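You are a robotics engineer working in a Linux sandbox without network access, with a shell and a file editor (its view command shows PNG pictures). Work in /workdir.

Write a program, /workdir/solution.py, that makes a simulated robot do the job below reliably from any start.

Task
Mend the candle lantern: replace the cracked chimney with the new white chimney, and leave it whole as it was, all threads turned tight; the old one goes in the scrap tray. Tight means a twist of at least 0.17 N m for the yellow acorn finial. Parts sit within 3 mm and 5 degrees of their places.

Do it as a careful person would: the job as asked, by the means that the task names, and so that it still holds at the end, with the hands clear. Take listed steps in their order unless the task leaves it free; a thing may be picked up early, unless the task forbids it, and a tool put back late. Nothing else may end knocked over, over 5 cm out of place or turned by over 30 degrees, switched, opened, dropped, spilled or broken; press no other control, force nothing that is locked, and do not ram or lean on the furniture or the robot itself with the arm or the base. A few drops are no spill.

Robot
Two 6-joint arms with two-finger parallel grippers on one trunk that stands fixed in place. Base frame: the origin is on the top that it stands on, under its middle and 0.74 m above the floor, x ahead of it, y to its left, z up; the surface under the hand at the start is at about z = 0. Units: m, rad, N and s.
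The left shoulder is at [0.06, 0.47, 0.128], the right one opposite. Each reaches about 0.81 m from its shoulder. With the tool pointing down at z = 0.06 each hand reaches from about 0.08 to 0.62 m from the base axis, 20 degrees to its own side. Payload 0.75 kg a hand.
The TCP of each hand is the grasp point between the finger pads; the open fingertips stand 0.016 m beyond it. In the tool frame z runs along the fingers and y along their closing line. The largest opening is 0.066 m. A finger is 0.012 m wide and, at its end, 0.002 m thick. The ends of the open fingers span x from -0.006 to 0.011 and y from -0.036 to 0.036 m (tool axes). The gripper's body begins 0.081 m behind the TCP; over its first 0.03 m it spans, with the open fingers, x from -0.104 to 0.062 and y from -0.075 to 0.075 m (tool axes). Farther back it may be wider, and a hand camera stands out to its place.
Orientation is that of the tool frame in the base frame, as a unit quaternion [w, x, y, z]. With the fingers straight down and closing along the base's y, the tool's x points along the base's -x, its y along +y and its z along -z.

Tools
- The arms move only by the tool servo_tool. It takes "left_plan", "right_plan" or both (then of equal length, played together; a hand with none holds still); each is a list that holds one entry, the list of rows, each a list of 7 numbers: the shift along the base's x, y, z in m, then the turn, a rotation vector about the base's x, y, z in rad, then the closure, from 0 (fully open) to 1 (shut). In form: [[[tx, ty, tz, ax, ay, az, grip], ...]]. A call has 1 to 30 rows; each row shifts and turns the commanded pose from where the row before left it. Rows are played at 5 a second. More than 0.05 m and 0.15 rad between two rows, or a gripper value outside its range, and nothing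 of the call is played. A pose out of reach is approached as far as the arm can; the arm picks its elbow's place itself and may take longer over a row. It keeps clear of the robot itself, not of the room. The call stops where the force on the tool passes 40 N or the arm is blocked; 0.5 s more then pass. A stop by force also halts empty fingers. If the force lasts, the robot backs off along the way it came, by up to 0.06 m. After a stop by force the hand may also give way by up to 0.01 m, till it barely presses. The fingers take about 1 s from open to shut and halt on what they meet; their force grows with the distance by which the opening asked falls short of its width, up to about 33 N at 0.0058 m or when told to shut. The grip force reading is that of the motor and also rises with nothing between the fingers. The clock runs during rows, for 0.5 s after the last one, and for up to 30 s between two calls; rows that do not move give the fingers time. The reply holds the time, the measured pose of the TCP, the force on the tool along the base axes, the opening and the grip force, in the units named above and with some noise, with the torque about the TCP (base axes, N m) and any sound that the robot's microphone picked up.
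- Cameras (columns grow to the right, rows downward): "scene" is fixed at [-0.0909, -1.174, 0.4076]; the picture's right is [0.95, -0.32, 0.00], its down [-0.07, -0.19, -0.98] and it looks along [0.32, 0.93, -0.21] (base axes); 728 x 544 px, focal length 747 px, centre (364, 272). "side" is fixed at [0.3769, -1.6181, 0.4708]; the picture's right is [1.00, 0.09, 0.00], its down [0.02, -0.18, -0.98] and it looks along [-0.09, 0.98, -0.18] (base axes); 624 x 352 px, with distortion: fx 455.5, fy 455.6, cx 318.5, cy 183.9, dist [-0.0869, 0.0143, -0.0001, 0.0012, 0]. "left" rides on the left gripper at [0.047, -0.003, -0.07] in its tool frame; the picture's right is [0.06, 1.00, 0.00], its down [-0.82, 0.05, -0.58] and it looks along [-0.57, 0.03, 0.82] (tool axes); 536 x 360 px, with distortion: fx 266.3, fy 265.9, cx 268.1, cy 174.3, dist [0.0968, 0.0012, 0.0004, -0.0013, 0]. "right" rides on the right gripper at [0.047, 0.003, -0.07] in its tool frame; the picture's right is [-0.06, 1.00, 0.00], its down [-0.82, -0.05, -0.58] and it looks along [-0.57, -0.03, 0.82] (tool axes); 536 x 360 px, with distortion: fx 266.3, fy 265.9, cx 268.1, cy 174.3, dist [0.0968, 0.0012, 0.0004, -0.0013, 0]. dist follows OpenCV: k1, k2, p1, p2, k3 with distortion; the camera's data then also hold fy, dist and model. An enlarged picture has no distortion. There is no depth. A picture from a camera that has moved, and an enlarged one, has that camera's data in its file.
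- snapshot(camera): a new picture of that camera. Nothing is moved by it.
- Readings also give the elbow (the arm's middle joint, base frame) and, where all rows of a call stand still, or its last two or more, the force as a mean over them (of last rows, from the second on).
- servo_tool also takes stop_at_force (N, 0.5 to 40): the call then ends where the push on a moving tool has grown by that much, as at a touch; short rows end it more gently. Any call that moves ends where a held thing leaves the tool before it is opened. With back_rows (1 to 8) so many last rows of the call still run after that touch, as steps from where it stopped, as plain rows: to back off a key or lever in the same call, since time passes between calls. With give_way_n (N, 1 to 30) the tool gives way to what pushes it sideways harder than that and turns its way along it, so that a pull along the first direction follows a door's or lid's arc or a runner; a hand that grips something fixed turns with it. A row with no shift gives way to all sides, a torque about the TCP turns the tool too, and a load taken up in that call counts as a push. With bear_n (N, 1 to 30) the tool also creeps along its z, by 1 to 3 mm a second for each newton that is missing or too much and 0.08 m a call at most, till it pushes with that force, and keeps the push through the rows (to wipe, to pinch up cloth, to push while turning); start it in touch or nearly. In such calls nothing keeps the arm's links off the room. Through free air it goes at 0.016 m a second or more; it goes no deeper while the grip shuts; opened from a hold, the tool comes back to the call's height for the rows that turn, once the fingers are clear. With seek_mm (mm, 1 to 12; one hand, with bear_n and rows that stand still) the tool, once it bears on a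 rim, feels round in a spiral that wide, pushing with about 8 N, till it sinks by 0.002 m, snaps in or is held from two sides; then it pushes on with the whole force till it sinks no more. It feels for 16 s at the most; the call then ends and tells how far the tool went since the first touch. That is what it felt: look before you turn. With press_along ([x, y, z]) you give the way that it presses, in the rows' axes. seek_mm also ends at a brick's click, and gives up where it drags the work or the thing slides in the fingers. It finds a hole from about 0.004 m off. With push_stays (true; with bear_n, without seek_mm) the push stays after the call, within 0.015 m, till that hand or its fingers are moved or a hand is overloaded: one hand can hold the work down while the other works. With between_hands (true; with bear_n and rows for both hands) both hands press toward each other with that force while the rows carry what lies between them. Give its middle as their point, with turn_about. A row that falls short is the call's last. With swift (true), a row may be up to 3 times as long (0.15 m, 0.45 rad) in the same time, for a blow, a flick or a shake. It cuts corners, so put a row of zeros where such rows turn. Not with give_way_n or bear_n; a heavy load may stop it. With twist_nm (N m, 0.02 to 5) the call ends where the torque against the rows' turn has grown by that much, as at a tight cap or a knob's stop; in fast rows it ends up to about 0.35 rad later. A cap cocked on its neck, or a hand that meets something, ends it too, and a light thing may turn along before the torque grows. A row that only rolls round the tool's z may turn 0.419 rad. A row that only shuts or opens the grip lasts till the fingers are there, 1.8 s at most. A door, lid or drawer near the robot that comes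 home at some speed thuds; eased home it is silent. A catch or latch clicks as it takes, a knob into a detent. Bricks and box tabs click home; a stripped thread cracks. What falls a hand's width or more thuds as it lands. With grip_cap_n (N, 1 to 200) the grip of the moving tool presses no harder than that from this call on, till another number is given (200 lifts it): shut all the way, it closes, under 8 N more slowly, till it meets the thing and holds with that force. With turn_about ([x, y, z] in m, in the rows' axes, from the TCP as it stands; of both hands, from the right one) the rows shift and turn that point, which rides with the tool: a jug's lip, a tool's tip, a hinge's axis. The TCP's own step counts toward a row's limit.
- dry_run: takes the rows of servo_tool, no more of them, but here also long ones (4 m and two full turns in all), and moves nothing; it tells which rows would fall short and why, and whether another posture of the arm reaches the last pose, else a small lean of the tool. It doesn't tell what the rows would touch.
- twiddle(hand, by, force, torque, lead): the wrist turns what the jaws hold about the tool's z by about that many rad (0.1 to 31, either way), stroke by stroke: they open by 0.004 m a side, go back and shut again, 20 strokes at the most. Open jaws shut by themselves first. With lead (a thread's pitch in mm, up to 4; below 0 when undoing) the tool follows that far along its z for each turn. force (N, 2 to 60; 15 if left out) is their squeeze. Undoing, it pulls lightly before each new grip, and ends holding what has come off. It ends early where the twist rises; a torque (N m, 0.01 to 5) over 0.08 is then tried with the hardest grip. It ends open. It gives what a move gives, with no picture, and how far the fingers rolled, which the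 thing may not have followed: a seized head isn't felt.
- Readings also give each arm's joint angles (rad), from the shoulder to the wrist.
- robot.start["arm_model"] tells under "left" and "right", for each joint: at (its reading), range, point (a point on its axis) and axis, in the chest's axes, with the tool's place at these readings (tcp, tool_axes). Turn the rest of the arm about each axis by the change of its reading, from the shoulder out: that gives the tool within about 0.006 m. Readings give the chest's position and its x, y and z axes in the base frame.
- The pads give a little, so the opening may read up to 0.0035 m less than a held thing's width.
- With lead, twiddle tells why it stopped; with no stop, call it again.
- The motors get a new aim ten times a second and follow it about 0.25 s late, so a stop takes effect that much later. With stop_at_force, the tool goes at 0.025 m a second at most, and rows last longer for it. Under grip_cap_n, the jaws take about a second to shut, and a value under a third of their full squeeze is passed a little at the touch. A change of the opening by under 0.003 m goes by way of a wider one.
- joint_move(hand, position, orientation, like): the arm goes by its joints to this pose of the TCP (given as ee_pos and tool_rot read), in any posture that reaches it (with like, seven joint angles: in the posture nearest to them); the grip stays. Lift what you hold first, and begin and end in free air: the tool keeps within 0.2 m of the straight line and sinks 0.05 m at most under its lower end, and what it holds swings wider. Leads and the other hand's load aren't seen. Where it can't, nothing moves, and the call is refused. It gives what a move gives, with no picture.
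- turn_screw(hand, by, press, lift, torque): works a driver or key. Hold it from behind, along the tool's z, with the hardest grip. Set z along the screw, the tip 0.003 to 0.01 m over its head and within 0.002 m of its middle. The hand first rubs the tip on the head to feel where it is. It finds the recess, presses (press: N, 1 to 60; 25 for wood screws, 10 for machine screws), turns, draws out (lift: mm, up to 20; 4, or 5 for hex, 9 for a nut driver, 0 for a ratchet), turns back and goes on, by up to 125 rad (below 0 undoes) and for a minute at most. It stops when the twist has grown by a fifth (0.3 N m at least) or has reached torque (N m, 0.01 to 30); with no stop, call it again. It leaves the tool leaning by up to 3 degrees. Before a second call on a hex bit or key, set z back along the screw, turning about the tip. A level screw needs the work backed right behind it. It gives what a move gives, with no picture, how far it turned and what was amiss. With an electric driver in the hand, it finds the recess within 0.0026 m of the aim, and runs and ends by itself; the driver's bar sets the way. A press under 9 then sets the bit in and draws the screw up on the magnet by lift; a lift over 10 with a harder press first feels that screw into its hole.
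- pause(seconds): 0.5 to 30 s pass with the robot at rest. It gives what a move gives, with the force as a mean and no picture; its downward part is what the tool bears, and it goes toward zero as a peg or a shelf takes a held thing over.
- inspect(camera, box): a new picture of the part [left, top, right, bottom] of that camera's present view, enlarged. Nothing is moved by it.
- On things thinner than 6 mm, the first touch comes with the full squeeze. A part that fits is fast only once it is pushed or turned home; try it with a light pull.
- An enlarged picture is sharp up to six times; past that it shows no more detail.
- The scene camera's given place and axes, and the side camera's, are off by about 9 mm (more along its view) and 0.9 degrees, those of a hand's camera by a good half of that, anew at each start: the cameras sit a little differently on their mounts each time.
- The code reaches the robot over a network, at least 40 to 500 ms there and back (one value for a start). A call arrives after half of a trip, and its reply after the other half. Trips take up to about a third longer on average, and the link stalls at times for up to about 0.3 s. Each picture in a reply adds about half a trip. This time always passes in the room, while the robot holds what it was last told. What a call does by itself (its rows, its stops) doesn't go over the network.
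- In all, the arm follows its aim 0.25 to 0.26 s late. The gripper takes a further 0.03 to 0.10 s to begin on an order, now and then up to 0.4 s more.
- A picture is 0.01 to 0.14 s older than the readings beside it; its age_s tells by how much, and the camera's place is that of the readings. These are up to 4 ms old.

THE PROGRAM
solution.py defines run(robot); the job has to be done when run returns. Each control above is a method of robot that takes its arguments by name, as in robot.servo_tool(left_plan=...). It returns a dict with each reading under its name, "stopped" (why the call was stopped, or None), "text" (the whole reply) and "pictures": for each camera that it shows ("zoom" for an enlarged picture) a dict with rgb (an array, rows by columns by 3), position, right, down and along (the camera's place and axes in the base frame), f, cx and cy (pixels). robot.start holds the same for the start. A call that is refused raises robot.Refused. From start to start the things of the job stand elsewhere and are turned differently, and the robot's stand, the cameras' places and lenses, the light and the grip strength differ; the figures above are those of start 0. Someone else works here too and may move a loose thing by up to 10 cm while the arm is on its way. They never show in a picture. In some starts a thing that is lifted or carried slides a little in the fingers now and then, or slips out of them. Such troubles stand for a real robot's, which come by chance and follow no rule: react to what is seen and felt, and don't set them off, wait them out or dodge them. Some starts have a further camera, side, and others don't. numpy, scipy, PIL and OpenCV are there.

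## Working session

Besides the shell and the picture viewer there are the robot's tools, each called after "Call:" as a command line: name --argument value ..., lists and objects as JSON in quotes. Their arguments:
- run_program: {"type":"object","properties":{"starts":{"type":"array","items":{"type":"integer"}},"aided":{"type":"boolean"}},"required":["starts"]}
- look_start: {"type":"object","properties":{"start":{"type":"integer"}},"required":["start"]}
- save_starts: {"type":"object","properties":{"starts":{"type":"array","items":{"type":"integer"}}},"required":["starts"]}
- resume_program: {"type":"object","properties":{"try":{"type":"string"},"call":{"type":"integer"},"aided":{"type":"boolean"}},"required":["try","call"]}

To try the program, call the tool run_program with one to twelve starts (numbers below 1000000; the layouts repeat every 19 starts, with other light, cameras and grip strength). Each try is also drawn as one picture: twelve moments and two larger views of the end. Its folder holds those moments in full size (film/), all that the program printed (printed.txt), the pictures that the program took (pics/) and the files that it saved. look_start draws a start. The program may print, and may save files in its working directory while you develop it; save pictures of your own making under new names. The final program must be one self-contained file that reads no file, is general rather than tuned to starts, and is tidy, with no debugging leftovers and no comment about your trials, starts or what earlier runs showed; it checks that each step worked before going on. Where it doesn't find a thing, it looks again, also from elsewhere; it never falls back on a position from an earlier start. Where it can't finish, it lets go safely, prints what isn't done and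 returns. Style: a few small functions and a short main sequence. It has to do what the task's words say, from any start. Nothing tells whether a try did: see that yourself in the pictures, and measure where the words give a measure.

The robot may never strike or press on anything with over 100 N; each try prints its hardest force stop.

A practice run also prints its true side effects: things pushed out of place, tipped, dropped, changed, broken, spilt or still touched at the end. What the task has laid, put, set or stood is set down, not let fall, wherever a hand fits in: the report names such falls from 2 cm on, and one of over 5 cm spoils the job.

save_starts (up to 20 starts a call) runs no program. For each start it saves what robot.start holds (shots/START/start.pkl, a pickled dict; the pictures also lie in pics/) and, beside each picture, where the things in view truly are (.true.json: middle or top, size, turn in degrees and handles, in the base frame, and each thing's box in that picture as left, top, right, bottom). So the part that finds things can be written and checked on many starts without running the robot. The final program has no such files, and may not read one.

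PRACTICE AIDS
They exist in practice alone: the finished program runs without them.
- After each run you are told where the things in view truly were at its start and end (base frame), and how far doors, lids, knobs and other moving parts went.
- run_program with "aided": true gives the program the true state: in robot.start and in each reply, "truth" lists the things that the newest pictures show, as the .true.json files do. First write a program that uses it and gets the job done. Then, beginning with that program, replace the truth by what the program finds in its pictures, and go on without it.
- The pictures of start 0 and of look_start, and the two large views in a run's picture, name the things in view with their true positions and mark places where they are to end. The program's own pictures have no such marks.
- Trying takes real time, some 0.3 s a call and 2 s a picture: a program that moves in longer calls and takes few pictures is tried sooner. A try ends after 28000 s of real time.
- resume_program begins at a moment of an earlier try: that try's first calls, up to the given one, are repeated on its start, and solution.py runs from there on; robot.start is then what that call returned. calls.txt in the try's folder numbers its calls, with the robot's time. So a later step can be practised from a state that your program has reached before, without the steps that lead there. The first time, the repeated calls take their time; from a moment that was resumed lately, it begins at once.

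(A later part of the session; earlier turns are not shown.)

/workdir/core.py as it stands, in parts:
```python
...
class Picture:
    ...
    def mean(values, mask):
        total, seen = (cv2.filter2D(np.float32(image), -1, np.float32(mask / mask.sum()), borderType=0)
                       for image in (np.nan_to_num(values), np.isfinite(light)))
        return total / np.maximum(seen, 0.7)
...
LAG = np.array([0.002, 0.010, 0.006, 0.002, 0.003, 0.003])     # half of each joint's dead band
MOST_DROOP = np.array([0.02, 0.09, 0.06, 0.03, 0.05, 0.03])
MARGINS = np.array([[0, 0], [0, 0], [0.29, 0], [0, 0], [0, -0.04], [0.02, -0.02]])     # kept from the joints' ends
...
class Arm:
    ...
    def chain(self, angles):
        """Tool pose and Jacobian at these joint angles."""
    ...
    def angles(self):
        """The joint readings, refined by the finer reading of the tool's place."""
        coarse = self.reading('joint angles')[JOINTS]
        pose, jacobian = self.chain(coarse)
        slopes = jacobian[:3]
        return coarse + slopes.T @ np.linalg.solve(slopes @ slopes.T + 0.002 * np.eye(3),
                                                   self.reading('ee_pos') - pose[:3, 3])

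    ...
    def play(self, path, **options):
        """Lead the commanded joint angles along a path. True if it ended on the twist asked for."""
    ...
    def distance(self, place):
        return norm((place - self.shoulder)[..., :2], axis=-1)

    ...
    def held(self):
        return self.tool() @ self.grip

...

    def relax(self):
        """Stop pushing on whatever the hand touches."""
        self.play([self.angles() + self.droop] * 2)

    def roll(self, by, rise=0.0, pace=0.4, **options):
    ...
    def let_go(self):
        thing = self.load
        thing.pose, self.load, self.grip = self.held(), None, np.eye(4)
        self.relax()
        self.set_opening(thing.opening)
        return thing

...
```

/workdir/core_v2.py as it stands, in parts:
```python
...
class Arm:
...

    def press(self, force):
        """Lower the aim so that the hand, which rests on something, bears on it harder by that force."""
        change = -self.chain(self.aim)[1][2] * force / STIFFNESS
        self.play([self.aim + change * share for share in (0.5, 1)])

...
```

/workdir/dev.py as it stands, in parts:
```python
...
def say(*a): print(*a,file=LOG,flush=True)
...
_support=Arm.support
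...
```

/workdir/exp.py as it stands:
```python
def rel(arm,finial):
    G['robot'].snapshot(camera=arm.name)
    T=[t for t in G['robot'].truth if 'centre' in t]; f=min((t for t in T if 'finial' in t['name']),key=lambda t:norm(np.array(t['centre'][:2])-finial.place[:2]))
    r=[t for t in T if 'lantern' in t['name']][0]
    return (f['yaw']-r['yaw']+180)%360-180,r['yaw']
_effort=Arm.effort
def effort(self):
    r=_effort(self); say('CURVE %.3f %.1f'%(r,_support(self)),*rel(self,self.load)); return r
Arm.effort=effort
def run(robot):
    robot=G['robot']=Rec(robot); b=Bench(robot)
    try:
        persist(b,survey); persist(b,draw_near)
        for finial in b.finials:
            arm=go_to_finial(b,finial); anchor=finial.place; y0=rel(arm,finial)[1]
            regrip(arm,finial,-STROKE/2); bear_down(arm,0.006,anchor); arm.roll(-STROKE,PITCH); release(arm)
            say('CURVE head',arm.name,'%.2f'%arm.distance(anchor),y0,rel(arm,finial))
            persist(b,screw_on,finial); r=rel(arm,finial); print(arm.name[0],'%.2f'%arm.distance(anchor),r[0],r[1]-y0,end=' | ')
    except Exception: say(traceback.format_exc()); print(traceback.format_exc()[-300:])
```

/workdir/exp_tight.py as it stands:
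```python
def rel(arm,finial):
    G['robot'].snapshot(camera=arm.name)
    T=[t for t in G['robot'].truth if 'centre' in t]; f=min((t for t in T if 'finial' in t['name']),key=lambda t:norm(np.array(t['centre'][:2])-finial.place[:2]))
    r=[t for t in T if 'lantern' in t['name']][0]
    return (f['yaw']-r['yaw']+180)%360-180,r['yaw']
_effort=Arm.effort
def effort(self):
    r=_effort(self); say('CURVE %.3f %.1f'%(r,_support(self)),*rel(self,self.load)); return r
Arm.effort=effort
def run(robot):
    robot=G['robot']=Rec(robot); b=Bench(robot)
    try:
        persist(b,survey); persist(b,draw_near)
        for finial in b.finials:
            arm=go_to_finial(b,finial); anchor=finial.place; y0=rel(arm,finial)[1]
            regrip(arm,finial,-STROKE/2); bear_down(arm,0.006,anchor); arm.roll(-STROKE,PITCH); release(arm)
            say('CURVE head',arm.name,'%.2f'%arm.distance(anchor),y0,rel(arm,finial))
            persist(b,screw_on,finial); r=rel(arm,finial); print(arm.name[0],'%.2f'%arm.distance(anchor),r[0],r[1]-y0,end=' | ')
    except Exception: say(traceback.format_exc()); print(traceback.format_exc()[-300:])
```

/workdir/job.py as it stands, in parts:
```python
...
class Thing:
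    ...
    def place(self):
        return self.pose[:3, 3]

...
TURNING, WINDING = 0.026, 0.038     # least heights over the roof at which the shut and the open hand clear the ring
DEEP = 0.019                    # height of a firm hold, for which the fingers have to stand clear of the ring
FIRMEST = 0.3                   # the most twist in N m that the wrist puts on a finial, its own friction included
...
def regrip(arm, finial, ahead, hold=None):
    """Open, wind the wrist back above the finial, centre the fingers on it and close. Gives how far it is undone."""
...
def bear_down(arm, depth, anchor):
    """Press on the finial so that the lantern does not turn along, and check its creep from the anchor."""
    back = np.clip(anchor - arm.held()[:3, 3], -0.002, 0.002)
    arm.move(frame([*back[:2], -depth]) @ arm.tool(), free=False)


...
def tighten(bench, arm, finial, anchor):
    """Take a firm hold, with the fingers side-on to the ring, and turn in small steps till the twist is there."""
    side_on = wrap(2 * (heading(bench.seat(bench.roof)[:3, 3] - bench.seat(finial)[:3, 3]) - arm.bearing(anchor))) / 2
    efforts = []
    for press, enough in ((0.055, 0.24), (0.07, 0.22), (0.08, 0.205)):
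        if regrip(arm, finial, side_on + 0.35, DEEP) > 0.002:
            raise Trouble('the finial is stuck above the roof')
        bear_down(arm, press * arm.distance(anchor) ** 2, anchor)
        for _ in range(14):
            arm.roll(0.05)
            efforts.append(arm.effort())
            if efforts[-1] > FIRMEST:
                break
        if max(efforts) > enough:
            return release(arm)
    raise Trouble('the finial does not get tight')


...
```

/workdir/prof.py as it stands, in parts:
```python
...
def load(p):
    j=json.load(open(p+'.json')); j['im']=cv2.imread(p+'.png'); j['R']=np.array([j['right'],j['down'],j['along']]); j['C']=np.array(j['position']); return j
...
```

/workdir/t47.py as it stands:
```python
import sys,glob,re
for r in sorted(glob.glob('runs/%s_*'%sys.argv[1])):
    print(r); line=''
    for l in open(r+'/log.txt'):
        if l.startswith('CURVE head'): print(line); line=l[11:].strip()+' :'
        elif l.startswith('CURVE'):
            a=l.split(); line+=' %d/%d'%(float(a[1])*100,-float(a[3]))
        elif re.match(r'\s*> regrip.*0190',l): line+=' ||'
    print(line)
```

Call:
run_program --starts '[60,64,65,68,69,70]' --aided true

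```text
start 60: the program ran to its end; ended at 646 s after 442 calls; force stops 0; side effects: none; picture: runs/042_start60/film.png
truly, at the start (base frame, m): black candle lantern middle [0.224, 0.009, 0.084], turned -80.0 degrees; white chimney middle [0.38, 0.114, 0.062], turned 176.0 degrees; round lantern roof middle [0.224, 0.009, 0.189], turned -80.0 degrees; yellow acorn finial middle [0.285, 0.02, 0.175], turned -80.0 degrees; yellow acorn finial middle [0.184, 0.056, 0.175], turned -80.0 degrees; yellow acorn finial middle [0.203, -0.05, 0.175], turned -80.0 degrees; cracked chimney middle [0.224, 0.009, 0.086], turned -80.0 degrees; scrap tray top [0.325, -0.29, 0.004], turned -90.0 degrees; black sheep head middle [0.26, 0.242, 0.041], turned -90.0 degrees; wooden crow middle [0.35, 0.224, 0.041], turned -90.0 degrees; scrap tray middle [0.325, -0.29, 0.015], turned -90.0 degrees; leaflet middle [0.591, 0.033, 0.133], turned -87.0 degrees; red drilled plinth middle [0.335, 0.4, 0.02], turned -90.0 degrees
truly, at the end (base frame, m): black candle lantern middle [0.221, 0.011, 0.084], turned -82.0 degrees; white chimney middle [0.38, 0.114, 0.062], turned 176.0 degrees; round lantern roof middle [0.221, 0.011, 0.189], turned -82.0 degrees; yellow acorn finial middle [0.283, 0.019, 0.175], turned -95.0 degrees; yellow acorn finial middle [0.183, 0.06, 0.175], turned -100.0 degrees; yellow acorn finial middle [0.198, -0.047, 0.175], turned -108.0 degrees; cracked chimney middle [0.221, 0.011, 0.086], turned -82.0 degrees; scrap tray top [0.325, -0.29, 0.004], turned -90.0 degrees; black dowel leg middle [0.301, 0.564, 0.048], turned -90.0 degrees; black dowel leg middle [0.249, 0.564, 0.048], turned -90.0 degrees; red drilled plinth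 middle [0.335, 0.4, 0.02], turned -90.0 degrees; black dowel leg middle [0.249, 0.616, 0.048], turned -90.0 degrees; woolly sheep body middle [0.405, 0.595, 0.03], turned -90.0 degrees; black sheep head middle [0.26, 0.242, 0.041], turned -90.0 degrees; wooden crow middle [0.35, 0.224, 0.041], turned -90.0 degrees; finished sample sheep middle [0.565, 0.42, 0.097], turned -102.0 degrees
l 0.50 -13.0 1.0 | l 0.43 -18.0 -3.0 | r 0.44 -26.0 0.0 |

start 64: the program ran to its end; ended at 797 s after 464 calls; force stops 0; side effects: none; picture: runs/042_start64/film.png
truly, at the start (base frame, m): black candle lantern middle [0.382, -0.128, 0.084], turned -108.0 degrees; white chimney middle [0.216, -0.233, 0.062], turned -7.0 degrees; round lantern roof middle [0.382, -0.128, 0.189], turned -108.0 degrees; yellow acorn finial middle [0.441, -0.147, 0.175], turned -108.0 degrees; yellow acorn finial middle [0.37, -0.067, 0.175], turned -108.0 degrees; yellow acorn finial middle [0.336, -0.169, 0.175], turned -108.0 degrees; cracked chimney middle [0.382, -0.128, 0.086], turned -108.0 degrees; scrap tray top [0.325, -0.39, 0.004], turned -90.0 degrees; black dowel leg middle [0.301, 0.464, 0.048], turned -90.0 degrees; woolly sheep body middle [0.405, 0.495, 0.03], turned -90.0 degrees; black dowel leg middle [0.301, 0.516, 0.048], turned -90.0 degrees; black dowel leg middle [0.249, 0.464, 0.048], turned -90.0 degrees; black dowel leg middle [0.249, 0.516, 0.048], turned -90.0 degrees; scrap tray middle [0.325, -0.39, 0.015], turned -90.0 degrees; finished sample sheep middle [0.565, 0.32, 0.097], turned -102.0 degrees; red drilled plinth middle [0.335, 0.3, 0.02], turned -90.0 degrees
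truly, at the end (base frame, m): black candle lantern middle [0.374, -0.129, 0.084], turned -112.0 degrees; white chimney middle [0.216, -0.233, 0.062], turned -7.0 degrees; round lantern roof middle [0.374, -0.129, 0.189], turned -113.0 degrees; yellow acorn finial middle [0.432, -0.152, 0.175], turned -120.0 degrees; yellow acorn finial middle [0.366, -0.067, 0.175], turned -134.0 degrees; yellow acorn finial middle [0.325, -0.166, 0.175], turned -138.0 degrees; cracked chimney middle [0.374, -0.129, 0.086], turned -112.0 degrees; scrap tray top [0.325, -0.39, 0.004], turned -90.0 degrees; black dowel leg middle [0.301, 0.464, 0.048], turned -90.0 degrees; black dowel leg middle [0.249, 0.464, 0.048], turned -90.0 degrees; black dowel leg middle [0.301, 0.516, 0.048], turned -90.0 degrees; black dowel leg middle [0.249, 0.516, 0.048], turned -90.0 degrees; woolly sheep body middle [0.405, 0.495, 0.03], turned -90.0 degrees; leaflet middle [0.618, -0.216, 0.133], turned -90.0 degrees; scrap tray middle [0.325, -0.39, 0.015], turned -90.0 degrees; red drilled plinth middle [0.335, 0.3, 0.02], turned -90.0 degrees
r 0.50 -8.0 -4.0 | r 0.51 -22.0 0.0 | r 0.41 -26.0 0.0 |

start 65: the program ran to its end; ended at 652 s after 466 calls; force stops 0; side effects: none; picture: runs/042_start65/film.png
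truly, at the start (base frame, m): black candle lantern middle [0.287, 0.051, 0.084], turned -91.0 degrees; white chimney middle [0.244, -0.145, 0.062], turned 176.0 degrees; round lantern roof middle [0.287, 0.051, 0.189], turned -91.0 degrees; yellow acorn finial middle [0.349, 0.05, 0.175], turned -91.0 degrees; yellow acorn finial middle [0.256, 0.105, 0.175], turned -91.0 degrees; yellow acorn finial middle [0.255, -0.002, 0.175], turned -91.0 degrees; cracked chimney middle [0.287, 0.051, 0.086], turned -91.0 degrees; scrap tray top [0.275, -0.29, 0.004], turned -90.0 degrees; wooden crow middle [0.3, 0.224, 0.041], turned -90.0 degrees; black sheep head middle [0.21, 0.242, 0.041], turned -90.0 degrees; leaflet middle [0.546, -0.166, 0.133], turned -99.0 degrees; scrap tray middle [0.275, -0.29, 0.015], turned -90.0 degrees; red drilled plinth middle [0.285, 0.4, 0.02], turned -90.0 degrees
truly, at the end (base frame, m): black candle lantern middle [0.286, 0.051, 0.084], turned -93.0 degrees; white chimney middle [0.244, -0.145, 0.062], turned 176.0 degrees; round lantern roof middle [0.286, 0.051, 0.189], turned -93.0 degrees; yellow acorn finial middle [0.348, 0.048, 0.175], turned -113.0 degrees; yellow acorn finial middle [0.258, 0.106, 0.175], turned -122.0 degrees; yellow acorn finial middle [0.252, -0.001, 0.175], turned -110.0 degrees; cracked chimney middle [0.286, 0.051, 0.086], turned -93.0 degrees; scrap tray top [0.275, -0.29, 0.004], turned -90.0 degrees; black dowel leg middle [0.251, 0.564, 0.048], turned -90.0 degrees; black dowel leg middle [0.199, 0.564, 0.048], turned -90.0 degrees; red drilled plinth middle [0.285, 0.4, 0.02], turned -90.0 degrees; black dowel leg middle [0.251, 0.616, 0.048], turned -90.0 degrees; woolly sheep body middle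 [0.355, 0.595, 0.03], turned -90.0 degrees; black dowel leg middle [0.199, 0.616, 0.048], turned -90.0 degrees; wooden crow middle [0.3, 0.224, 0.041], turned -90.0 degrees; black sheep head middle [0.21, 0.242, 0.041], turned -90.0 degrees
l 0.51 -20.0 1.0 | l 0.41 -29.0 -1.0 | r 0.51 -17.0 -2.0 |

start 68: the program ran to its end; ended at 758 s after 454 calls; force stops 0; side effects: none; picture: runs/042_start68/film.png
truly, at the start (base frame, m): black candle lantern middle [0.192, 0.007, 0.084], turned -99.0 degrees; white chimney middle [0.402, -0.21, 0.062], turned -94.0 degrees; round lantern roof middle [0.192, 0.007, 0.189], turned -99.0 degrees; yellow acorn finial middle [0.253, -0.002, 0.175], turned -99.0 degrees; yellow acorn finial middle [0.169, 0.065, 0.175], turned -99.0 degrees; yellow acorn finial middle [0.153, -0.041, 0.175], turned -99.0 degrees; cracked chimney middle [0.192, 0.007, 0.086], turned -99.0 degrees; scrap tray top [0.265, -0.217, 0.004], turned 172.0 degrees; black sheep head middle [0.26, 0.192, 0.041], turned -90.0 degrees; wooden crow middle [0.35, 0.174, 0.041], turned -90.0 degrees; scrap tray middle [0.265, -0.217, 0.015], turned 172.0 degrees; red drilled plinth middle [0.335, 0.35, 0.02], turned -90.0 degrees; leaflet middle [0.614, -0.21, 0.133], turned -86.0 degrees
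truly, at the end (base frame, m): black candle lantern middle [0.19, 0.005, 0.084], turned -100.0 degrees; white chimney middle [0.402, -0.21, 0.062], turned -94.0 degrees; round lantern roof middle [0.19, 0.005, 0.189], turned -100.0 degrees; yellow acorn finial middle [0.251, -0.006, 0.175], turned -110.0 degrees; yellow acorn finial middle [0.169, 0.063, 0.175], turned -118.0 degrees; yellow acorn finial middle [0.15, -0.042, 0.175], turned -118.0 degrees; cracked chimney middle [0.19, 0.005, 0.086], turned -100.0 degrees; scrap tray top [0.265, -0.217, 0.004], turned 172.0 degrees; black dowel leg middle [0.301, 0.514, 0.048], turned -90.0 degrees; black dowel leg middle [0.249, 0.514, 0.048], turned -90.0 degrees; black dowel leg middle [0.301, 0.566, 0.048], turned -90.0 degrees; black dowel leg middle [0.249, 0.566, 0.048], turned -90.0 degrees; woolly sheep body middle [0.405, 0.545, 0.03], turned -90.0 degrees; red drilled plinth middle [0.335, 0.35, 0.02], turned -90.0 degrees; black sheep head middle [0.26, 0.192, 0.041], turned -90.0 degrees; scrap tray middle [0.265, -0.217, 0.015], turned 172.0 degrees
r 0.51 -9.0 -2.0 | l 0.42 -17.0 0.0 | r 0.44 -18.0 1.0 |

start 69: the program ran to its end; ended at 642 s after 452 calls; force stops 0; side effects: none; picture: runs/042_start69/film.png
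truly, at the start (base frame, m): black candle lantern middle [0.179, -0.088, 0.084], turned -143.0 degrees; white chimney middle [0.428, -0.126, 0.062], turned -58.0 degrees; round lantern roof middle [0.179, -0.088, 0.189], turned -143.0 degrees; yellow acorn finial middle [0.216, -0.138, 0.175], turned -143.0 degrees; yellow acorn finial middle [0.203, -0.031, 0.175], turned -143.0 degrees; yellow acorn finial middle [0.117, -0.096, 0.175], turned -143.0 degrees; cracked chimney middle [0.179, -0.088, 0.086], turned -143.0 degrees; scrap tray top [0.325, -0.34, 0.004], turned -90.0 degrees; black dowel leg middle [0.301, 0.514, 0.048], turned -90.0 degrees; woolly sheep body middle [0.405, 0.545, 0.03], turned -90.0 degrees; black dowel leg middle [0.301, 0.566, 0.048], turned -90.0 degrees; black dowel leg middle [0.249, 0.514, 0.048], turned -90.0 degrees; scrap tray middle [0.325, -0.34, 0.015], turned -90.0 degrees; black dowel leg middle [0.249, 0.566, 0.048], turned -90.0 degrees; red drilled plinth middle [0.335, 0.35, 0.02], turned -90.0 degrees; finished sample sheep middle [0.565, 0.37, 0.097], turned -102.0 degrees
truly, at the end (base frame, m): black candle lantern middle [0.178, -0.084, 0.084], turned -147.0 degrees; white chimney middle [0.428, -0.126, 0.062], turned -58.0 degrees; round lantern roof middle [0.178, -0.084, 0.189], turned -147.0 degrees; yellow acorn finial middle [0.211, -0.136, 0.175], turned -163.0 degrees; yellow acorn finial middle [0.206, -0.029, 0.175], turned -173.0 degrees; yellow acorn finial middle [0.116, -0.087, 0.175], turned -163.0 degrees; cracked chimney middle [0.178, -0.084, 0.086], turned -147.0 degrees; scrap tray top [0.325, -0.34, 0.004], turned -90.0 degrees; black dowel leg middle [0.301, 0.514, 0.048], turned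 -90.0 degrees; black dowel leg middle [0.249, 0.514, 0.048], turned -90.0 degrees; black dowel leg middle [0.301, 0.566, 0.048], turned -90.0 degrees; black dowel leg middle [0.249, 0.566, 0.048], turned -90.0 degrees; woolly sheep body middle [0.405, 0.545, 0.03], turned -90.0 degrees; red drilled plinth middle [0.335, 0.35, 0.02], turned -90.0 degrees; black sheep head middle [0.26, 0.192, 0.041], turned -90.0 degrees; finished sample sheep middle [0.565, 0.37, 0.097], turned -102.0 degrees
r 0.37 -16.0 0.0 | r 0.46 -26.0 -3.0 | r 0.39 -16.0 -1.0 |

start 70: the program ran to its end; ended at 681 s after 471 calls; force stops 0; side effects: none; picture: runs/042_start70/film.png
truly, at the start (base frame, m): black candle lantern middle [0.222, 0.013, 0.084], turned -68.0 degrees; white chimney middle [0.398, -0.121, 0.062], turned 90.0 degrees; round lantern roof middle [0.222, 0.013, 0.189], turned -68.0 degrees; yellow acorn finial middle [0.279, 0.037, 0.175], turned -68.0 degrees; yellow acorn finial middle [0.173, 0.051, 0.175], turned -68.0 degrees; yellow acorn finial middle [0.214, -0.048, 0.175], turned -68.0 degrees; cracked chimney middle [0.222, 0.013, 0.086], turned -68.0 degrees; scrap tray top [0.275, -0.29, 0.004], turned -90.0 degrees; wooden crow middle [0.3, 0.224, 0.041], turned -90.0 degrees; black sheep head middle [0.21, 0.242, 0.041], turned -90.0 degrees; scrap tray middle [0.275, -0.29, 0.015], turned -90.0 degrees; leaflet middle [0.571, -0.063, 0.133], turned -91.0 degrees; red drilled plinth middle [0.285, 0.4, 0.02], turned -90.0 degrees
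truly, at the end (base frame, m): black candle lantern middle [0.224, 0.015, 0.084], turned -73.0 degrees; white chimney middle [0.398, -0.121, 0.062], turned 90.0 degrees; round lantern roof middle [0.223, 0.015, 0.189], turned -73.0 degrees; yellow acorn finial middle [0.283, 0.033, 0.175], turned -92.0 degrees; yellow acorn finial middle [0.178, 0.057, 0.175], turned -90.0 degrees; yellow acorn finial middle [0.21, -0.046, 0.175], turned -105.0 degrees; cracked chimney middle [0.224, 0.015, 0.086], turned -73.0 degrees; scrap tray top [0.275, -0.29, 0.004], turned -90.0 degrees; black dowel leg middle [0.251, 0.564, 0.048], turned -90.0 degrees; red drilled plinth middle [0.285, 0.4, 0.02], turned -90.0 degrees; woolly sheep body middle [0.355, 0.595, 0.03], turned -90.0 degrees; finished sample sheep middle [0.515, 0.42, 0.097], turned -102.0 degrees; black sheep head middle [0.21, 0.242, 0.041], turned -90.0 degrees; wooden crow middle [0.3, 0.224, 0.041], turned -90.0 degrees; scrap tray middle [0.275, -0.29, 0.015], turned -90.0 degrees; leaflet middle [0.571, -0.063, 0.133], turned -91.0 degrees
l 0.49 -19.0 1.0 | l 0.43 -17.0 -3.0 | r 0.45 -32.0 -3.0 |
```

```bash
cd /workdir && python3 t47.py 042; grep -h "crack\|click\|thud" runs/042_*/log.txt | grep -v "TRUE\|cracked" | head
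```

```text
runs/042_start60

left 0.50 -80.0 (-30.0, -78.0) : || -6/2 2/2 10/4 16/6 19/8 26/9 28/11 31/13
left 0.43 -79.0 (-26.0, -79.0) : || -3/-2 7/-1 10/1 10/4 15/6 15/9 18/11 24/13 24/15 30/17 34/18
right 0.44 -82.0 (-27.0, -82.0) : || 3/0 7/0 10/2 13/4 13/6 19/8 18/11 14/14 10/17 18/19 19/21 26/24 34/26
runs/042_start64

right 0.50 -108.0 (-30.0, -109.0) : || 3/4 17/4 16/4 21/5 28/7 31/8
right 0.51 -112.0 (-29.0, -110.0) : || 5/-1 7/1 11/3 11/4 11/6 15/8 17/10 18/12 23/14 23/16 24/16 23/17 12/19 15/22
right 0.41 -112.0 (-26.0, -112.0) : || 0/0 7/1 10/2 10/4 16/7 15/9 17/11 21/13 25/15 26/16 19/18 27/21 28/23 29/26
runs/042_start65

left 0.51 -91.0 (-27.0, -89.0) : || 4/-1 6/1 11/3 12/5 14/6 16/8 20/10 14/13 13/16 26/18 30/20
left 0.41 -90.0 (-29.0, -90.0) : || -4/3 2/2 12/4 15/6 14/8 20/10 22/12 25/14 29/16 13/19 14/22 23/24 22/27 26/29
right 0.51 -91.0 (-28.0, -90.0) : || 0/0 5/0 7/2 11/4 14/6 18/9 19/11 22/13 25/14 26/17 30/17
runs/042_start68

right 0.51 -99.0 (-28.0, -99.0) : || -1/3 7/3 17/4 23/5 23/7 30/10
left 0.42 -101.0 (-33.0, -100.0) : || -2/5 -5/4 5/5 14/6 17/8 17/11 23/13 28/15 26/17 30/18
right 0.44 -101.0 (-32.0, -99.0) : || -6/4 -2/4 7/4 10/6 14/8 15/9 19/11 21/13 23/15 27/16 23/17 20/17 17/18 16/18
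runs/042_start69

right 0.37 -143.0 (-31.0, -143.0) : || 1/4 0/4 8/4 11/5 14/7 19/8 20/11 24/13 26/15 30/16
right 0.46 -143.0 (-27.0, -142.0) : || 0/-1 3/0 6/2 10/4 16/6 16/9 18/11 22/13 23/14 27/16 12/18 17/20 23/23 33/26
right 0.39 -146.0 (-29.0, -146.0) : || 9/7 4/7 1/7 5/7 21/8 23/11 24/12 25/14 30/17
runs/042_start70

left 0.49 -68.0 (-27.0, -67.0) : || -1/1 6/1 9/3 11/5 14/7 12/8 16/10 20/12 10/15 17/17 30/19
left 0.43 -67.0 (-34.0, -68.0) : || 5/6 1/7 -5/7 8/7 14/7 16/9 21/11 21/13 27/14 28/16 30/17
right 0.45 -70.0 (-29.0, -71.0) : || 11/11 11/11 9/11 -2/11 6/11 10/13 11/15 16/17 18/20 15/22 28/24 26/27 29/29 24/32
```

```bash
cd /workdir && cat > t48.py <<'P'
import sys,re
run,k=sys.argv[1],int(sys.argv[2]); n=-1; last=''; on=False
for l in open(f'runs/{run}/log.txt'):
    if l.startswith('CURVE head'): n+=1; on=False
    if n==k and re.match(r'\s*> regrip.*0190',l): on=True
    if on:
        if l.startswith('CURVE'): print(l.strip(),'  ',last)
        elif re.match(r'\s*\[\d+\]',l): last=re.sub(r' t=[\d.]+','',l.strip())
        elif 'settle' in l or '< refine' in l or '< regrip' in l: print(l.strip(),' ',last)
        if l.startswith('> go_to'): break
P
python3 t48.py 042_start69 1; python3 t48.py 042_start70 2;  python3 t48.py 042_start64 0; ls runs/042_start69; tail -3 runs/042_start69/calls.txt | cut -c1-400
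```

```text
< refine  p[206.8 -29.9 160.8] tilt[-0. -0.] yaw-118.0 TRUE [0.205, -0.031] z0.16 tilt0 yaw-144.0   [237] servo r  p [0.207, -0.0292, 0.1959] q [1.152, 1.618, -0.241] F [-3.4, -7.4, -3.4] Tz -0.01 w 0.0362 0.0
settle True 2 [-0.3  0.1  0.7 -0.7  3.   2.8]   [240] servo r  p [0.2067, -0.03, 0.177] q [1.23, 1.541, -0.227] F [4.5, 11.6, 1.7] Tz -0.01 w 0.0362 0.0
< regrip -0.0008   [241] servo r  p [0.2066, -0.0301, 0.1771] q [1.23, 1.543, -0.227] F [2.4, 7.9, 0.2] Tz -0.04 w 0.0234 33.2
CURVE 0.000 15.1 1.0 -144.0    [247] servo r  p [0.2069, -0.0297, 0.1762] q [1.255, 1.511, -0.173] F [1.0, 1.5, 15.8] Tz -0.02 w 0.0233 33.4
CURVE 0.039 12.7 0.0 -144.0    [253] servo r  p [0.2069, -0.0296, 0.1759] q [1.255, 1.511, -0.131] F [0.2, -2.4, 12.6] Tz 0.05 w 0.0234 32.6
CURVE 0.067 11.7 -2.0 -144.0    [259] servo r  p [0.2069, -0.0295, 0.1758] q [1.255, 1.511, -0.086] F [-1.0, -2.4, 11.7] Tz 0.05 w 0.0234 33.1
CURVE 0.108 13.4 -4.0 -144.0    [265] servo r  p [0.207, -0.0294, 0.1757] q [1.255, 1.51, -0.035] F [0.6, -2.0, 13.7] Tz 0.06 w 0.0234 32.4
CURVE 0.165 11.4 -6.0 -144.0    [271] servo r  p [0.2068, -0.0294, 0.1759] q [1.255, 1.51, 0.009] F [-0.2, -1.0, 11.6] Tz 0.13 w 0.0234 32.7
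CURVE 0.168 11.5 -9.0 -144.0    [277] servo r  p [0.2068, -0.0293, 0.1759] q [1.255, 1.51, 0.058] F [-0.2, -2.7, 11.5] Tz 0.11 w 0.0234 33.3
CURVE 0.189 11.1 -11.0 -144.0    [283] servo r  p [0.2068, -0.0292, 0.1758] q [1.253, 1.51, 0.106] F [0.1, -5.7, 10.3] Tz 0.16 w 0.0234 32.8
CURVE 0.222 11.8 -13.0 -144.0    [289] servo r  p [0.2068, -0.0292, 0.1757] q [1.253, 1.51, 0.148] F [-0.1, -3.7, 11.6] Tz 0.21 w 0.0234 32.7
CURVE 0.238 13.5 -14.0 -145.0    [295] servo r  p [0.2068, -0.0292, 0.1755] q [1.255, 1.51, 0.199] F [1.6, 0.4, 14.0] Tz 0.2 w 0.0234 33.0
CURVE 0.276 14.3 -16.0 -145.0    [301] servo r  p [0.2067, -0.0293, 0.1754] q [1.255, 1.508, 0.248] F [1.5, 0.1, 14.8] Tz 0.21 w 0.0232 33.5
CURVE 0.127 12.5 -18.0 -146.0    [307] servo r  p [0.2067, -0.0292, 0.1751] q [1.255, 1.508, 0.307] F [0.3, -3.2, 12.5] Tz 0.1 w 0.0232 32.6
CURVE 0.176 12.0 -20.0 -146.0    [313] servo r  p [0.2067, -0.0291, 0.1751] q [1.255, 1.508, 0.353] F [-0.5, -3.4, 11.9] Tz 0.12 w 0.0232 32.6
CURVE 0.238 12.2 -23.0 -146.0    [319] servo r  p [0.2068, -0.029, 0.1751] q [1.255, 1.508, 0.403] F [0.2, -3.5, 12.3] Tz 0.17 w 0.0232 32.9
CURVE 0.339 11.8 -26.0 -146.0    [325] servo r  p [0.2068, -0.0289, 0.1751] q [1.255, 1.508, 0.443] F [0.2, -2.9, 11.9] Tz 0.3 w 0.0233 33.0
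< refine  p[213.7 -49.6 160.7] tilt[-0.  0.] yaw-49.4 TRUE [0.21, -0.047] z0.16 tilt0 yaw-83.0   [377] servo r  p [0.2094, -0.0491, 0.198] q [1.26, 1.58, -0.447] F [0.0, -0.6, -3.0] Tz -0.01 w 0.0365 0.1
settle True 2 [-0.5  0.3 -0.5 -2.   0.5 -0.6]   [380] servo r  p [0.2098, -0.05, 0.1799] q [1.318, 1.524, -0.442] F [-0.6, -4.8, -1.0] Tz -0.04 w 0.0365 0.1
< regrip -0.0002   [381] servo r  p [0.2096, -0.0497, 0.1793] q [1.316, 1.524, -0.44] F [-1.2, -3.7, 2.9] Tz 0.04 w 0.0237 33.2
CURVE 0.116 14.8 -11.0 -72.0    [387] servo r  p [0.2095, -0.049, 0.1782] q [1.333, 1.501, -0.4] F [-1.5, -7.3, 14.1] Tz 0.08 w 0.0236 32.8
CURVE 0.111 13.3 -11.0 -72.0    [393] servo r  p [0.2096, -0.0484, 0.1776] q [1.333, 1.497, -0.347] F [-2.0, -7.9, 12.4] Tz 0.08 w 0.0236 33.1
CURVE 0.091 12.2 -11.0 -72.0    [399] servo r  p [0.2098, -0.0478, 0.177] q [1.33, 1.499, -0.297] F [-1.8, -6.2, 11.6] Tz 0.06 w 0.0237 33.2
CURVE -0.020 14.4 -11.0 -72.0    [405] servo r  p [0.21, -0.0471, 0.1763] q [1.335, 1.491, -0.239] F [0.6, 0.0, 15.1] Tz -0.02 w 0.0237 33.0
CURVE 0.066 11.5 -11.0 -72.0    [411] servo r  p [0.2101, -0.0469, 0.1758] q [1.333, 1.492, -0.192] F [-1.6, -6.2, 10.5] Tz 0.03 w 0.0234 33.2
CURVE 0.101 12.1 -13.0 -72.0    [417] servo r  p [0.2102, -0.0469, 0.1758] q [1.332, 1.492, -0.152] F [-0.8, -3.1, 12.0] Tz 0.06 w 0.0233 32.9
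CURVE 0.112 11.9 -15.0 -72.0    [423] servo r  p [0.2102, -0.0468, 0.1758] q [1.33, 1.494, -0.096] F [-1.3, -5.4, 11.0] Tz 0.1 w 0.0233 32.4
CURVE 0.168 13.0 -17.0 -72.0    [429] servo r  p [0.2102, -0.0468, 0.1758] q [1.335, 1.489, -0.058] F [0.9, 1.4, 13.4] Tz 0.18 w 0.0233 33.4
CURVE 0.187 13.7 -20.0 -72.0    [435] servo r  p [0.2102, -0.0468, 0.1758] q [1.335, 1.489, -0.003] F [1.2, -1.4, 13.9] Tz 0.18 w 0.0233 32.9
CURVE 0.156 12.5 -22.0 -72.0    [441] servo r  p [0.21, -0.0467, 0.1758] q [1.335, 1.489, 0.044] F [-0.5, -3.3, 12.3] Tz 0.13 w 0.0233 32.5
CURVE 0.286 14.7 -24.0 -72.0    [447] servo r  p [0.2099, -0.0467, 0.1758] q [1.34, 1.484, 0.084] F [1.2, 2.8, 15.9] Tz 0.26 w 0.0233 33.5
CURVE 0.269 12.1 -27.0 -72.0    [453] servo r  p [0.2099, -0.0467, 0.1758] q [1.337, 1.485, 0.136] F [-1.0, -4.2, 11.2] Tz 0.19 w 0.0233 32.9
CURVE 0.298 10.3 -29.0 -73.0    [459] servo r  p [0.2098, -0.0466, 0.1759] q [1.337, 1.487, 0.182] F [0.2, -2.9, 9.9] Tz 0.32 w 0.0233 32.9
CURVE 0.243 11.9 -32.0 -73.0    [465] servo r  p [0.2097, -0.0466, 0.1758] q [1.337, 1.485, 0.241] F [1.0, 0.0, 12.3] Tz 0.21 w 0.0233 33.0
< refine  p[ 442.3 -149.4  159.7] tilt[-0. -0.] yaw-86.8 TRUE [0.439, -0.151] z0.16 tilt0 yaw-115.0   [115] servo r  p [0.4412, -0.1512, 0.2026] q [0.901, 1.724, 0.62] F [4.2, 2.9, 1.1] Tz -0.01 w 0.036 0.0
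settle True 2 [-0.   0.1  1.9  5.6 -4.5 -1.9]   [118] servo r  p [0.4396, -0.1512, 0.1767] q [0.993, 1.653, 0.625] F [10.2, 8.3, 3.1] Tz 0.01 w 0.036 0.0
< regrip -0.0013   [119] servo r  p [0.4386, -0.1515, 0.1766] q [0.998, 1.651, 0.625] F [12.1, 10.3, 2.7] Tz -0.02 w 0.0242 33.3
CURVE 0.039 12.5 -4.0 -111.0    [125] servo r  p [0.4404, -0.1516, 0.1759] q [1.023, 1.618, 0.668] F [-4.3, -5.0, 12.1] Tz 0.03 w 0.0236 33.3
CURVE 0.178 14.6 -4.0 -111.0    [131] servo r  p [0.4408, -0.1516, 0.1759] q [1.037, 1.602, 0.709] F [2.0, 1.4, 15.9] Tz 0.13 w 0.0235 33.4
CURVE 0.167 14.2 -4.0 -111.0    [137] servo r  p [0.4412, -0.1516, 0.1757] q [1.026, 1.613, 0.763] F [-1.9, -2.3, 14.3] Tz 0.1 w 0.0235 33.3
CURVE 0.214 13.0 -5.0 -111.0    [143] servo r  p [0.4416, -0.1516, 0.1757] q [1.025, 1.611, 0.805] F [-0.7, -2.9, 13.0] Tz 0.21 w 0.0234 32.7
CURVE 0.283 15.1 -7.0 -111.0    [149] servo r  p [0.4417, -0.1516, 0.1757] q [1.026, 1.609, 0.852] F [0.5, -0.2, 15.6] Tz 0.23 w 0.0235 32.3
CURVE 0.314 14.2 -8.0 -112.0    [155] servo r  p [0.442, -0.1515, 0.176] q [1.03, 1.604, 0.899] F [1.6, 0.0, 15.1] Tz 0.32 w 0.0235 32.9
calls.txt
film
film.png
log.txt
looks
moves.txt
pics
plays.txt
printed.txt
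solution.py
truth.txt
450 639.5 s servo_tool
451 641.8 s servo_tool
452 641.9 s snapshot
```

```bash
cd /workdir && cat > t49.py <<'P'
import numpy as np,glob
np.set_printoptions(precision=3,suppress=True,linewidth=200)
for r in sorted(glob.glob('runs/042_*')+glob.glob('runs/041_*')[:3]):
    d=np.loadtxt(r+'/plays.txt')
    for side in (0,1):
        e=d[(d[:,1]==side)&(d[:,2]==1)]
        if len(e)<40: continue
        aim,q,dr,tau=e[:,3:9],e[:,9:15],e[:,15:21],e[:,21:27]
        x=aim-q-dr; out=[]
        for j in range(6):
            A=np.c_[x[:,j],np.ones(len(x))]; c=np.linalg.lstsq(A,tau[:,j],rcond=None)[0]; out.append((c[0],c[1],np.std(tau[:,j]-A@c),np.std(x[:,j])))
        out=np.array(out); print(r[5:],side,'K',-out[:,0].round(1),'off',out[:,1].round(2),'res',out[:,2].round(2))
P
python3 t49.py; python3 - <<'P'
import pickle,glob
p=pickle.load(open(sorted(glob.glob('/workdir/runs/042_start69/looks/*.pkl'))[-1],'rb'))
print([t for t in p['truth'] if 'finial' in t['name']][0])
P
cd /workdir; python3 t48.py 042_start68 0; python3 t48.py 042_start65 1
```

```text
041_start56 0 K [ 54.6 187.4  56.4  22.   63.8   7.9] off [-0.02 -1.15 -2.14 -0.13 -0.01  0.01] res [0.23 0.94 1.14 0.18 0.63 0.04]
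041_start58 1 K [ 47.7 197.6 132.2  47.   79.6   8.2] off [ 0.02 -0.42 -1.65  0.03 -0.11 -0.  ] res [0.27 1.39 1.45 0.15 1.04 0.03]
041_start60 0 K [-37.5 190.4 181.5  18.8 -25.3   7.8] off [ 0.09 -1.08 -1.62 -0.09  0.77 -0.01] res [0.24 0.96 1.1  0.15 0.64 0.03]
041_start60 1 K [ 51.5 136.4  18.3  11.1 134.1   8. ] off [ 0.   -2.34 -3.    0.04 -0.5   0.01] res [0.28 1.05 1.25 0.12 0.83 0.03]
042_start60 0 K [ 75.7 217.3 298.1  15.5  31.4   7.3] off [ 0.05 -1.01 -1.58 -0.04  0.35  0.  ] res [0.26 0.67 0.82 0.17 0.44 0.03]
042_start60 1 K [ 81.7 182.8 124.9  31.2 106.8   8.4] off [ 0.05 -1.59 -1.52  0.05 -0.64 -0.01] res [0.25 0.84 1.07 0.13 0.58 0.04]
042_start64 0 K [ 74.8 158.4  76.9  38.2  94.    7.9] off [ 0.07 -1.58 -2.44 -0.09 -0.04  0.01] res [0.28 1.19 1.49 0.15 0.69 0.04]
042_start65 0 K [ 67.1 209.9 126.8 -43.6 111.2   8.2] off [-0.15 -0.67 -0.53  0.07 -0.71 -0.02] res [0.25 1.28 1.58 0.13 0.88 0.03]
042_start65 1 K [ 45.1 153.4 118.8  63.8  44.2   8.2] off [-0.03 -1.4  -2.22  0.    0.3   0.01] res [0.25 1.04 1.22 0.14 0.66 0.04]
042_start68 0 K [ 53.9 201.6 127.6 -22.3  93.7   8.6] off [-0.04 -0.99 -1.62 -0.17  0.11  0.02] res [0.28 1.03 1.23 0.17 0.59 0.03]
042_start68 1 K [  2.4 188.6 147.5  34.9  47.4   9.6] off [ 0.11 -1.37 -1.91  0.05  0.36 -0.03] res [0.23 0.8  0.75 0.13 0.59 0.04]
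042_start69 0 K [ 50.2 143.3  58.9 -16.   33.    8. ] off [ 0.02 -2.02 -2.38 -0.21  0.26  0.02] res [0.23 0.66 0.87 0.15 0.45 0.04]
042_start70 0 K [ 10.4 198.2  39.9  19.3  99.    8.2] off [-0.09 -1.23 -2.52 -0.08  0.3  -0.01] res [0.21 0.73 1.24 0.16 0.51 0.04]
042_start70 1 K [ 19.5 185.3 126.9  22.2  84.7   8.3] off [-0.09 -1.16 -1.61 -0.04  0.12 -0.  ] res [0.27 0.92 1.15 0.15 0.61 0.03]
{'name': 'yellow acorn finial', 'centre': [0.213, -0.136, 0.175], 'size': [0.025, 0.025, 0.031], 'yaw': -162.0, 'tilt': 0, 'foot_top_z': [0.16, 0.191]}
< refine  p[257.   -8.  160.4] tilt[-0. -0.] yaw-80.4 TRUE [0.253, -0.007] z0.16 tilt0 yaw-103.0   [124] servo r  p [0.2556, -0.0103, 0.2002] q [0.885, 1.73, 0.941] F [-3.8, -7.9, -3.0] Tz 0.0 w 0.0359 0.1
settle True 4 [ 0.7 -0.1  1.3  1.4  0.4 -2.1]   [129] servo r  p [0.2536, -0.0116, 0.1779] q [0.97, 1.665, 0.949] F [2.1, 6.9, 3.0] Tz 0.0 w 0.0359 0.1
< regrip -0.0011   [130] servo r  p [0.2532, -0.0117, 0.1775] q [0.972, 1.665, 0.953] F [2.8, 8.3, 3.5] Tz -0.03 w 0.0234 33.3
CURVE -0.010 16.1 -3.0 -100.0    [136] servo r  p [0.2539, -0.0113, 0.1761] q [1.007, 1.625, 1.011] F [-0.4, -3.0, 16.5] Tz 0.03 w 0.0234 32.8
CURVE 0.075 12.4 -3.0 -100.0    [142] servo r  p [0.2542, -0.0111, 0.1759] q [1.007, 1.625, 1.051] F [-2.6, -5.7, 12.3] Tz 0.04 w 0.0234 33.2
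CURVE 0.178 14.2 -4.0 -100.0    [148] servo r  p [0.2544, -0.0109, 0.1761] q [1.009, 1.621, 1.087] F [0.0, -4.1, 14.3] Tz 0.13 w 0.0234 33.7
CURVE 0.232 16.0 -5.0 -100.0    [154] servo r  p [0.2547, -0.0108, 0.1761] q [1.011, 1.616, 1.129] F [1.8, 1.7, 17.1] Tz 0.23 w 0.0234 32.7
CURVE 0.231 13.1 -7.0 -100.0    [160] servo r  p [0.255, -0.0109, 0.176] q [1.007, 1.62, 1.182] F [-0.4, -5.3, 12.9] Tz 0.19 w 0.0234 33.1
CURVE 0.302 14.0 -10.0 -100.0    [166] servo r  p [0.2552, -0.0109, 0.176] q [1.005, 1.621, 1.227] F [-0.9, -4.8, 14.1] Tz 0.29 w 0.0234 33.0
< refine  p[259.4 107.4 160.5] tilt[ 0. -0.] yaw-65.4 TRUE [0.258, 0.109] z0.16 tilt0 yaw-93.0   [234] servo l  p [0.2604, 0.1131, 0.1992] q [1.433, 1.545, 0.229] F [0.4, 1.3, -3.7] Tz -0.02 w 0.0361 0.1
settle True 2 [-0.3  0.1  0.9 -0.5  0.7 -3. ]   [237] servo l  p [0.2607, 0.1134, 0.1805] q [1.485, 1.487, 0.225] F [3.2, -5.7, 3.2] Tz 0.01 w 0.0361 0.0
< regrip 0.0008   [238] servo l  p [0.2604, 0.1133, 0.18] q [1.489, 1.485, 0.216] F [3.3, -7.0, 3.5] Tz 0.04 w 0.0237 32.6
CURVE -0.044 15.3 -3.0 -90.0    [244] servo l  p [0.2606, 0.1132, 0.1794] q [1.506, 1.459, 0.162] F [0.4, 0.9, 15.8] Tz -0.08 w 0.0233 33.0
CURVE 0.024 14.7 -2.0 -90.0    [250] servo l  p [0.2608, 0.113, 0.179] q [1.508, 1.457, 0.113] F [-1.2, 0.9, 15.0] Tz 0.01 w 0.0232 33.4
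CURVE 0.126 14.0 -4.0 -90.0    [256] servo l  p [0.2605, 0.1127, 0.1788] q [1.508, 1.456, 0.07] F [-1.5, 1.1, 14.4] Tz 0.09 w 0.0232 32.9
CURVE 0.154 14.8 -6.0 -90.0    [262] servo l  p [0.2606, 0.1127, 0.1786] q [1.508, 1.456, 0.023] F [-0.3, 0.7, 15.2] Tz 0.14 w 0.0232 33.2
CURVE 0.147 14.7 -8.0 -90.0    [268] servo l  p [0.2606, 0.1127, 0.1785] q [1.51, 1.454, -0.023] F [-1.0, 1.6, 15.0] Tz 0.11 w 0.0232 33.0
CURVE 0.202 14.5 -10.0 -90.0    [274] servo l  p [0.2607, 0.1126, 0.1784] q [1.51, 1.452, -0.066] F [-0.7, 0.7, 14.9] Tz 0.18 w 0.0232 32.6
CURVE 0.224 14.9 -12.0 -90.0    [280] servo l  p [0.261, 0.1127, 0.1782] q [1.51, 1.452, -0.117] F [-2.5, 0.6, 15.2] Tz 0.17 w 0.0232 33.3
CURVE 0.251 15.9 -14.0 -90.0    [286] servo l  p [0.261, 0.1128, 0.178] q [1.511, 1.45, -0.164] F [-1.1, 1.0, 16.2] Tz 0.21 w 0.0232 33.4
CURVE 0.294 16.1 -16.0 -90.0    [292] servo l  p [0.2611, 0.1129, 0.1779] q [1.511, 1.45, -0.208] F [-1.3, 1.9, 16.2] Tz 0.24 w 0.0231 33.1
CURVE 0.131 12.9 -19.0 -90.0    [298] servo l  p [0.2612, 0.1129, 0.1778] q [1.511, 1.45, -0.272] F [-0.5, 1.7, 13.1] Tz 0.12 w 0.0231 33.4
CURVE 0.142 13.8 -22.0 -90.0    [304] servo l  p [0.2612, 0.1129, 0.1777] q [1.511, 1.452, -0.323] F [-0.9, 1.1, 14.0] Tz 0.11 w 0.0231 32.5
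CURVE 0.233 12.6 -24.0 -90.0    [310] servo l  p [0.2614, 0.1128, 0.1777] q [1.51, 1.452, -0.363] F [-2.9, 4.4, 11.8] Tz 0.2 w 0.0231 33.0
CURVE 0.227 14.3 -27.0 -90.0    [316] servo l  p [0.2615, 0.1127, 0.1778] q [1.51, 1.452, -0.415] F [-1.0, 1.3, 15.1] Tz 0.18 w 0.0231 33.1
CURVE 0.263 13.8 -29.0 -91.0    [322] servo l  p [0.2616, 0.1127, 0.1778] q [1.51, 1.452, -0.461] F [-2.7, 1.3, 13.9] Tz 0.22 w 0.0231 33.4
```

```bash
cd /workdir && python3 - <<'P'
c=open('core.py').read()
c=c.replace('''MOST_DROOP =''','''STIFFNESS = np.array([60, 195, 140, 30, 95, 8])     # of the joints, in N m per rad
MOST_DROOP =''',1)
c=c.replace('''    def relax(self):
        """Stop pushing on whatever the hand touches."""
        self.play([self.angles() + self.droop] * 2)
''','''    def press(self, force):
        """Push straight down on whatever the hand touches with that force, and in no other way."""
        self.play([self.angles() + self.droop - force * self.chain(self.angles())[1][2] / STIFFNESS] * 2)
''')
c=c.replace("self.relax()","self.press(0)")
open('core.py','w').write(c)
j=open('job.py').read()
j=j.replace("DEEP = 0.019 ","DEEP = 0.022 ")
j=j.replace("for press, enough in ((0.055, 0.24), (0.07, 0.22), (0.08, 0.205)):","for enough in (0.9, 0.22, 0.205):")
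j=j.replace("bear_down(arm, press * arm.distance(anchor) ** 2, anchor)","arm.press(8)")
open('job.py','w').write(j)
e=open('exp_tight.py').read()
e=e.replace("say('CURVE %.3f %.1f'%(r,_support(self)),*rel(self,self.load))","say('CURVE %.3f %.1f'%(r,_support(self)),*rel(self,self.load),'%.1f'%(self.held()[2,3]*1e3-self.load.place[2]*1e3))")
open('exp_tight.py','w').write(e)
t=open('t47.py').read()
t=t.replace("a=l.split(); line+=' %d/%d'%(float(a[1])*100,-float(a[3]))","a=l.split(); line+=' %d/%d'%(float(a[1])*100,-float(a[3])); S.append([float(x) for x in a[2:]])")
t=t.replace("elif re.match(r'\\s*> regrip.*0190',l): line+=' ||'","elif re.match(r'\\s*> regrip.* 0.0[12]\\d0 ',l): line+='\\n     ||'; S=[]\n        elif S and re.match(r'\\s*(> regrip|< tighten|! tighten)',l): pass\n        ")
open('t47.py','w').write('''import sys,glob,re,numpy as np
for r in sorted(glob.glob('runs/%s_*'%sys.argv[1])):
    print(r); S=[]; head=''
    def flush():
        global S,head
        if S:
            s=np.array(S); print('%-8s F%4.1f turn%3d sink%4.1f :'%(head,s[:,1].mean(),s[-1,3]-s[0,3],-s[-1,4]),*['%d/%d'%(a[0]*100,-a[2]) for a in s]); head=''
        S=[]
    for l in open(r+'/log.txt'):
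        if l.startswith('CURVE head'): flush(); a=l.split(); head=a[2][0]+' '+a[3]
        elif l.startswith('CURVE'): S.append([float(x) for x in l.split()[1:]])
        elif re.match(r'\\s*> regrip',l): flush()
    flush()
''')
P
grep -n "relax" core.py job.py dev.py; cp exp_tight.py exp.py; sh mk.sh
```

```text
(no output)
```

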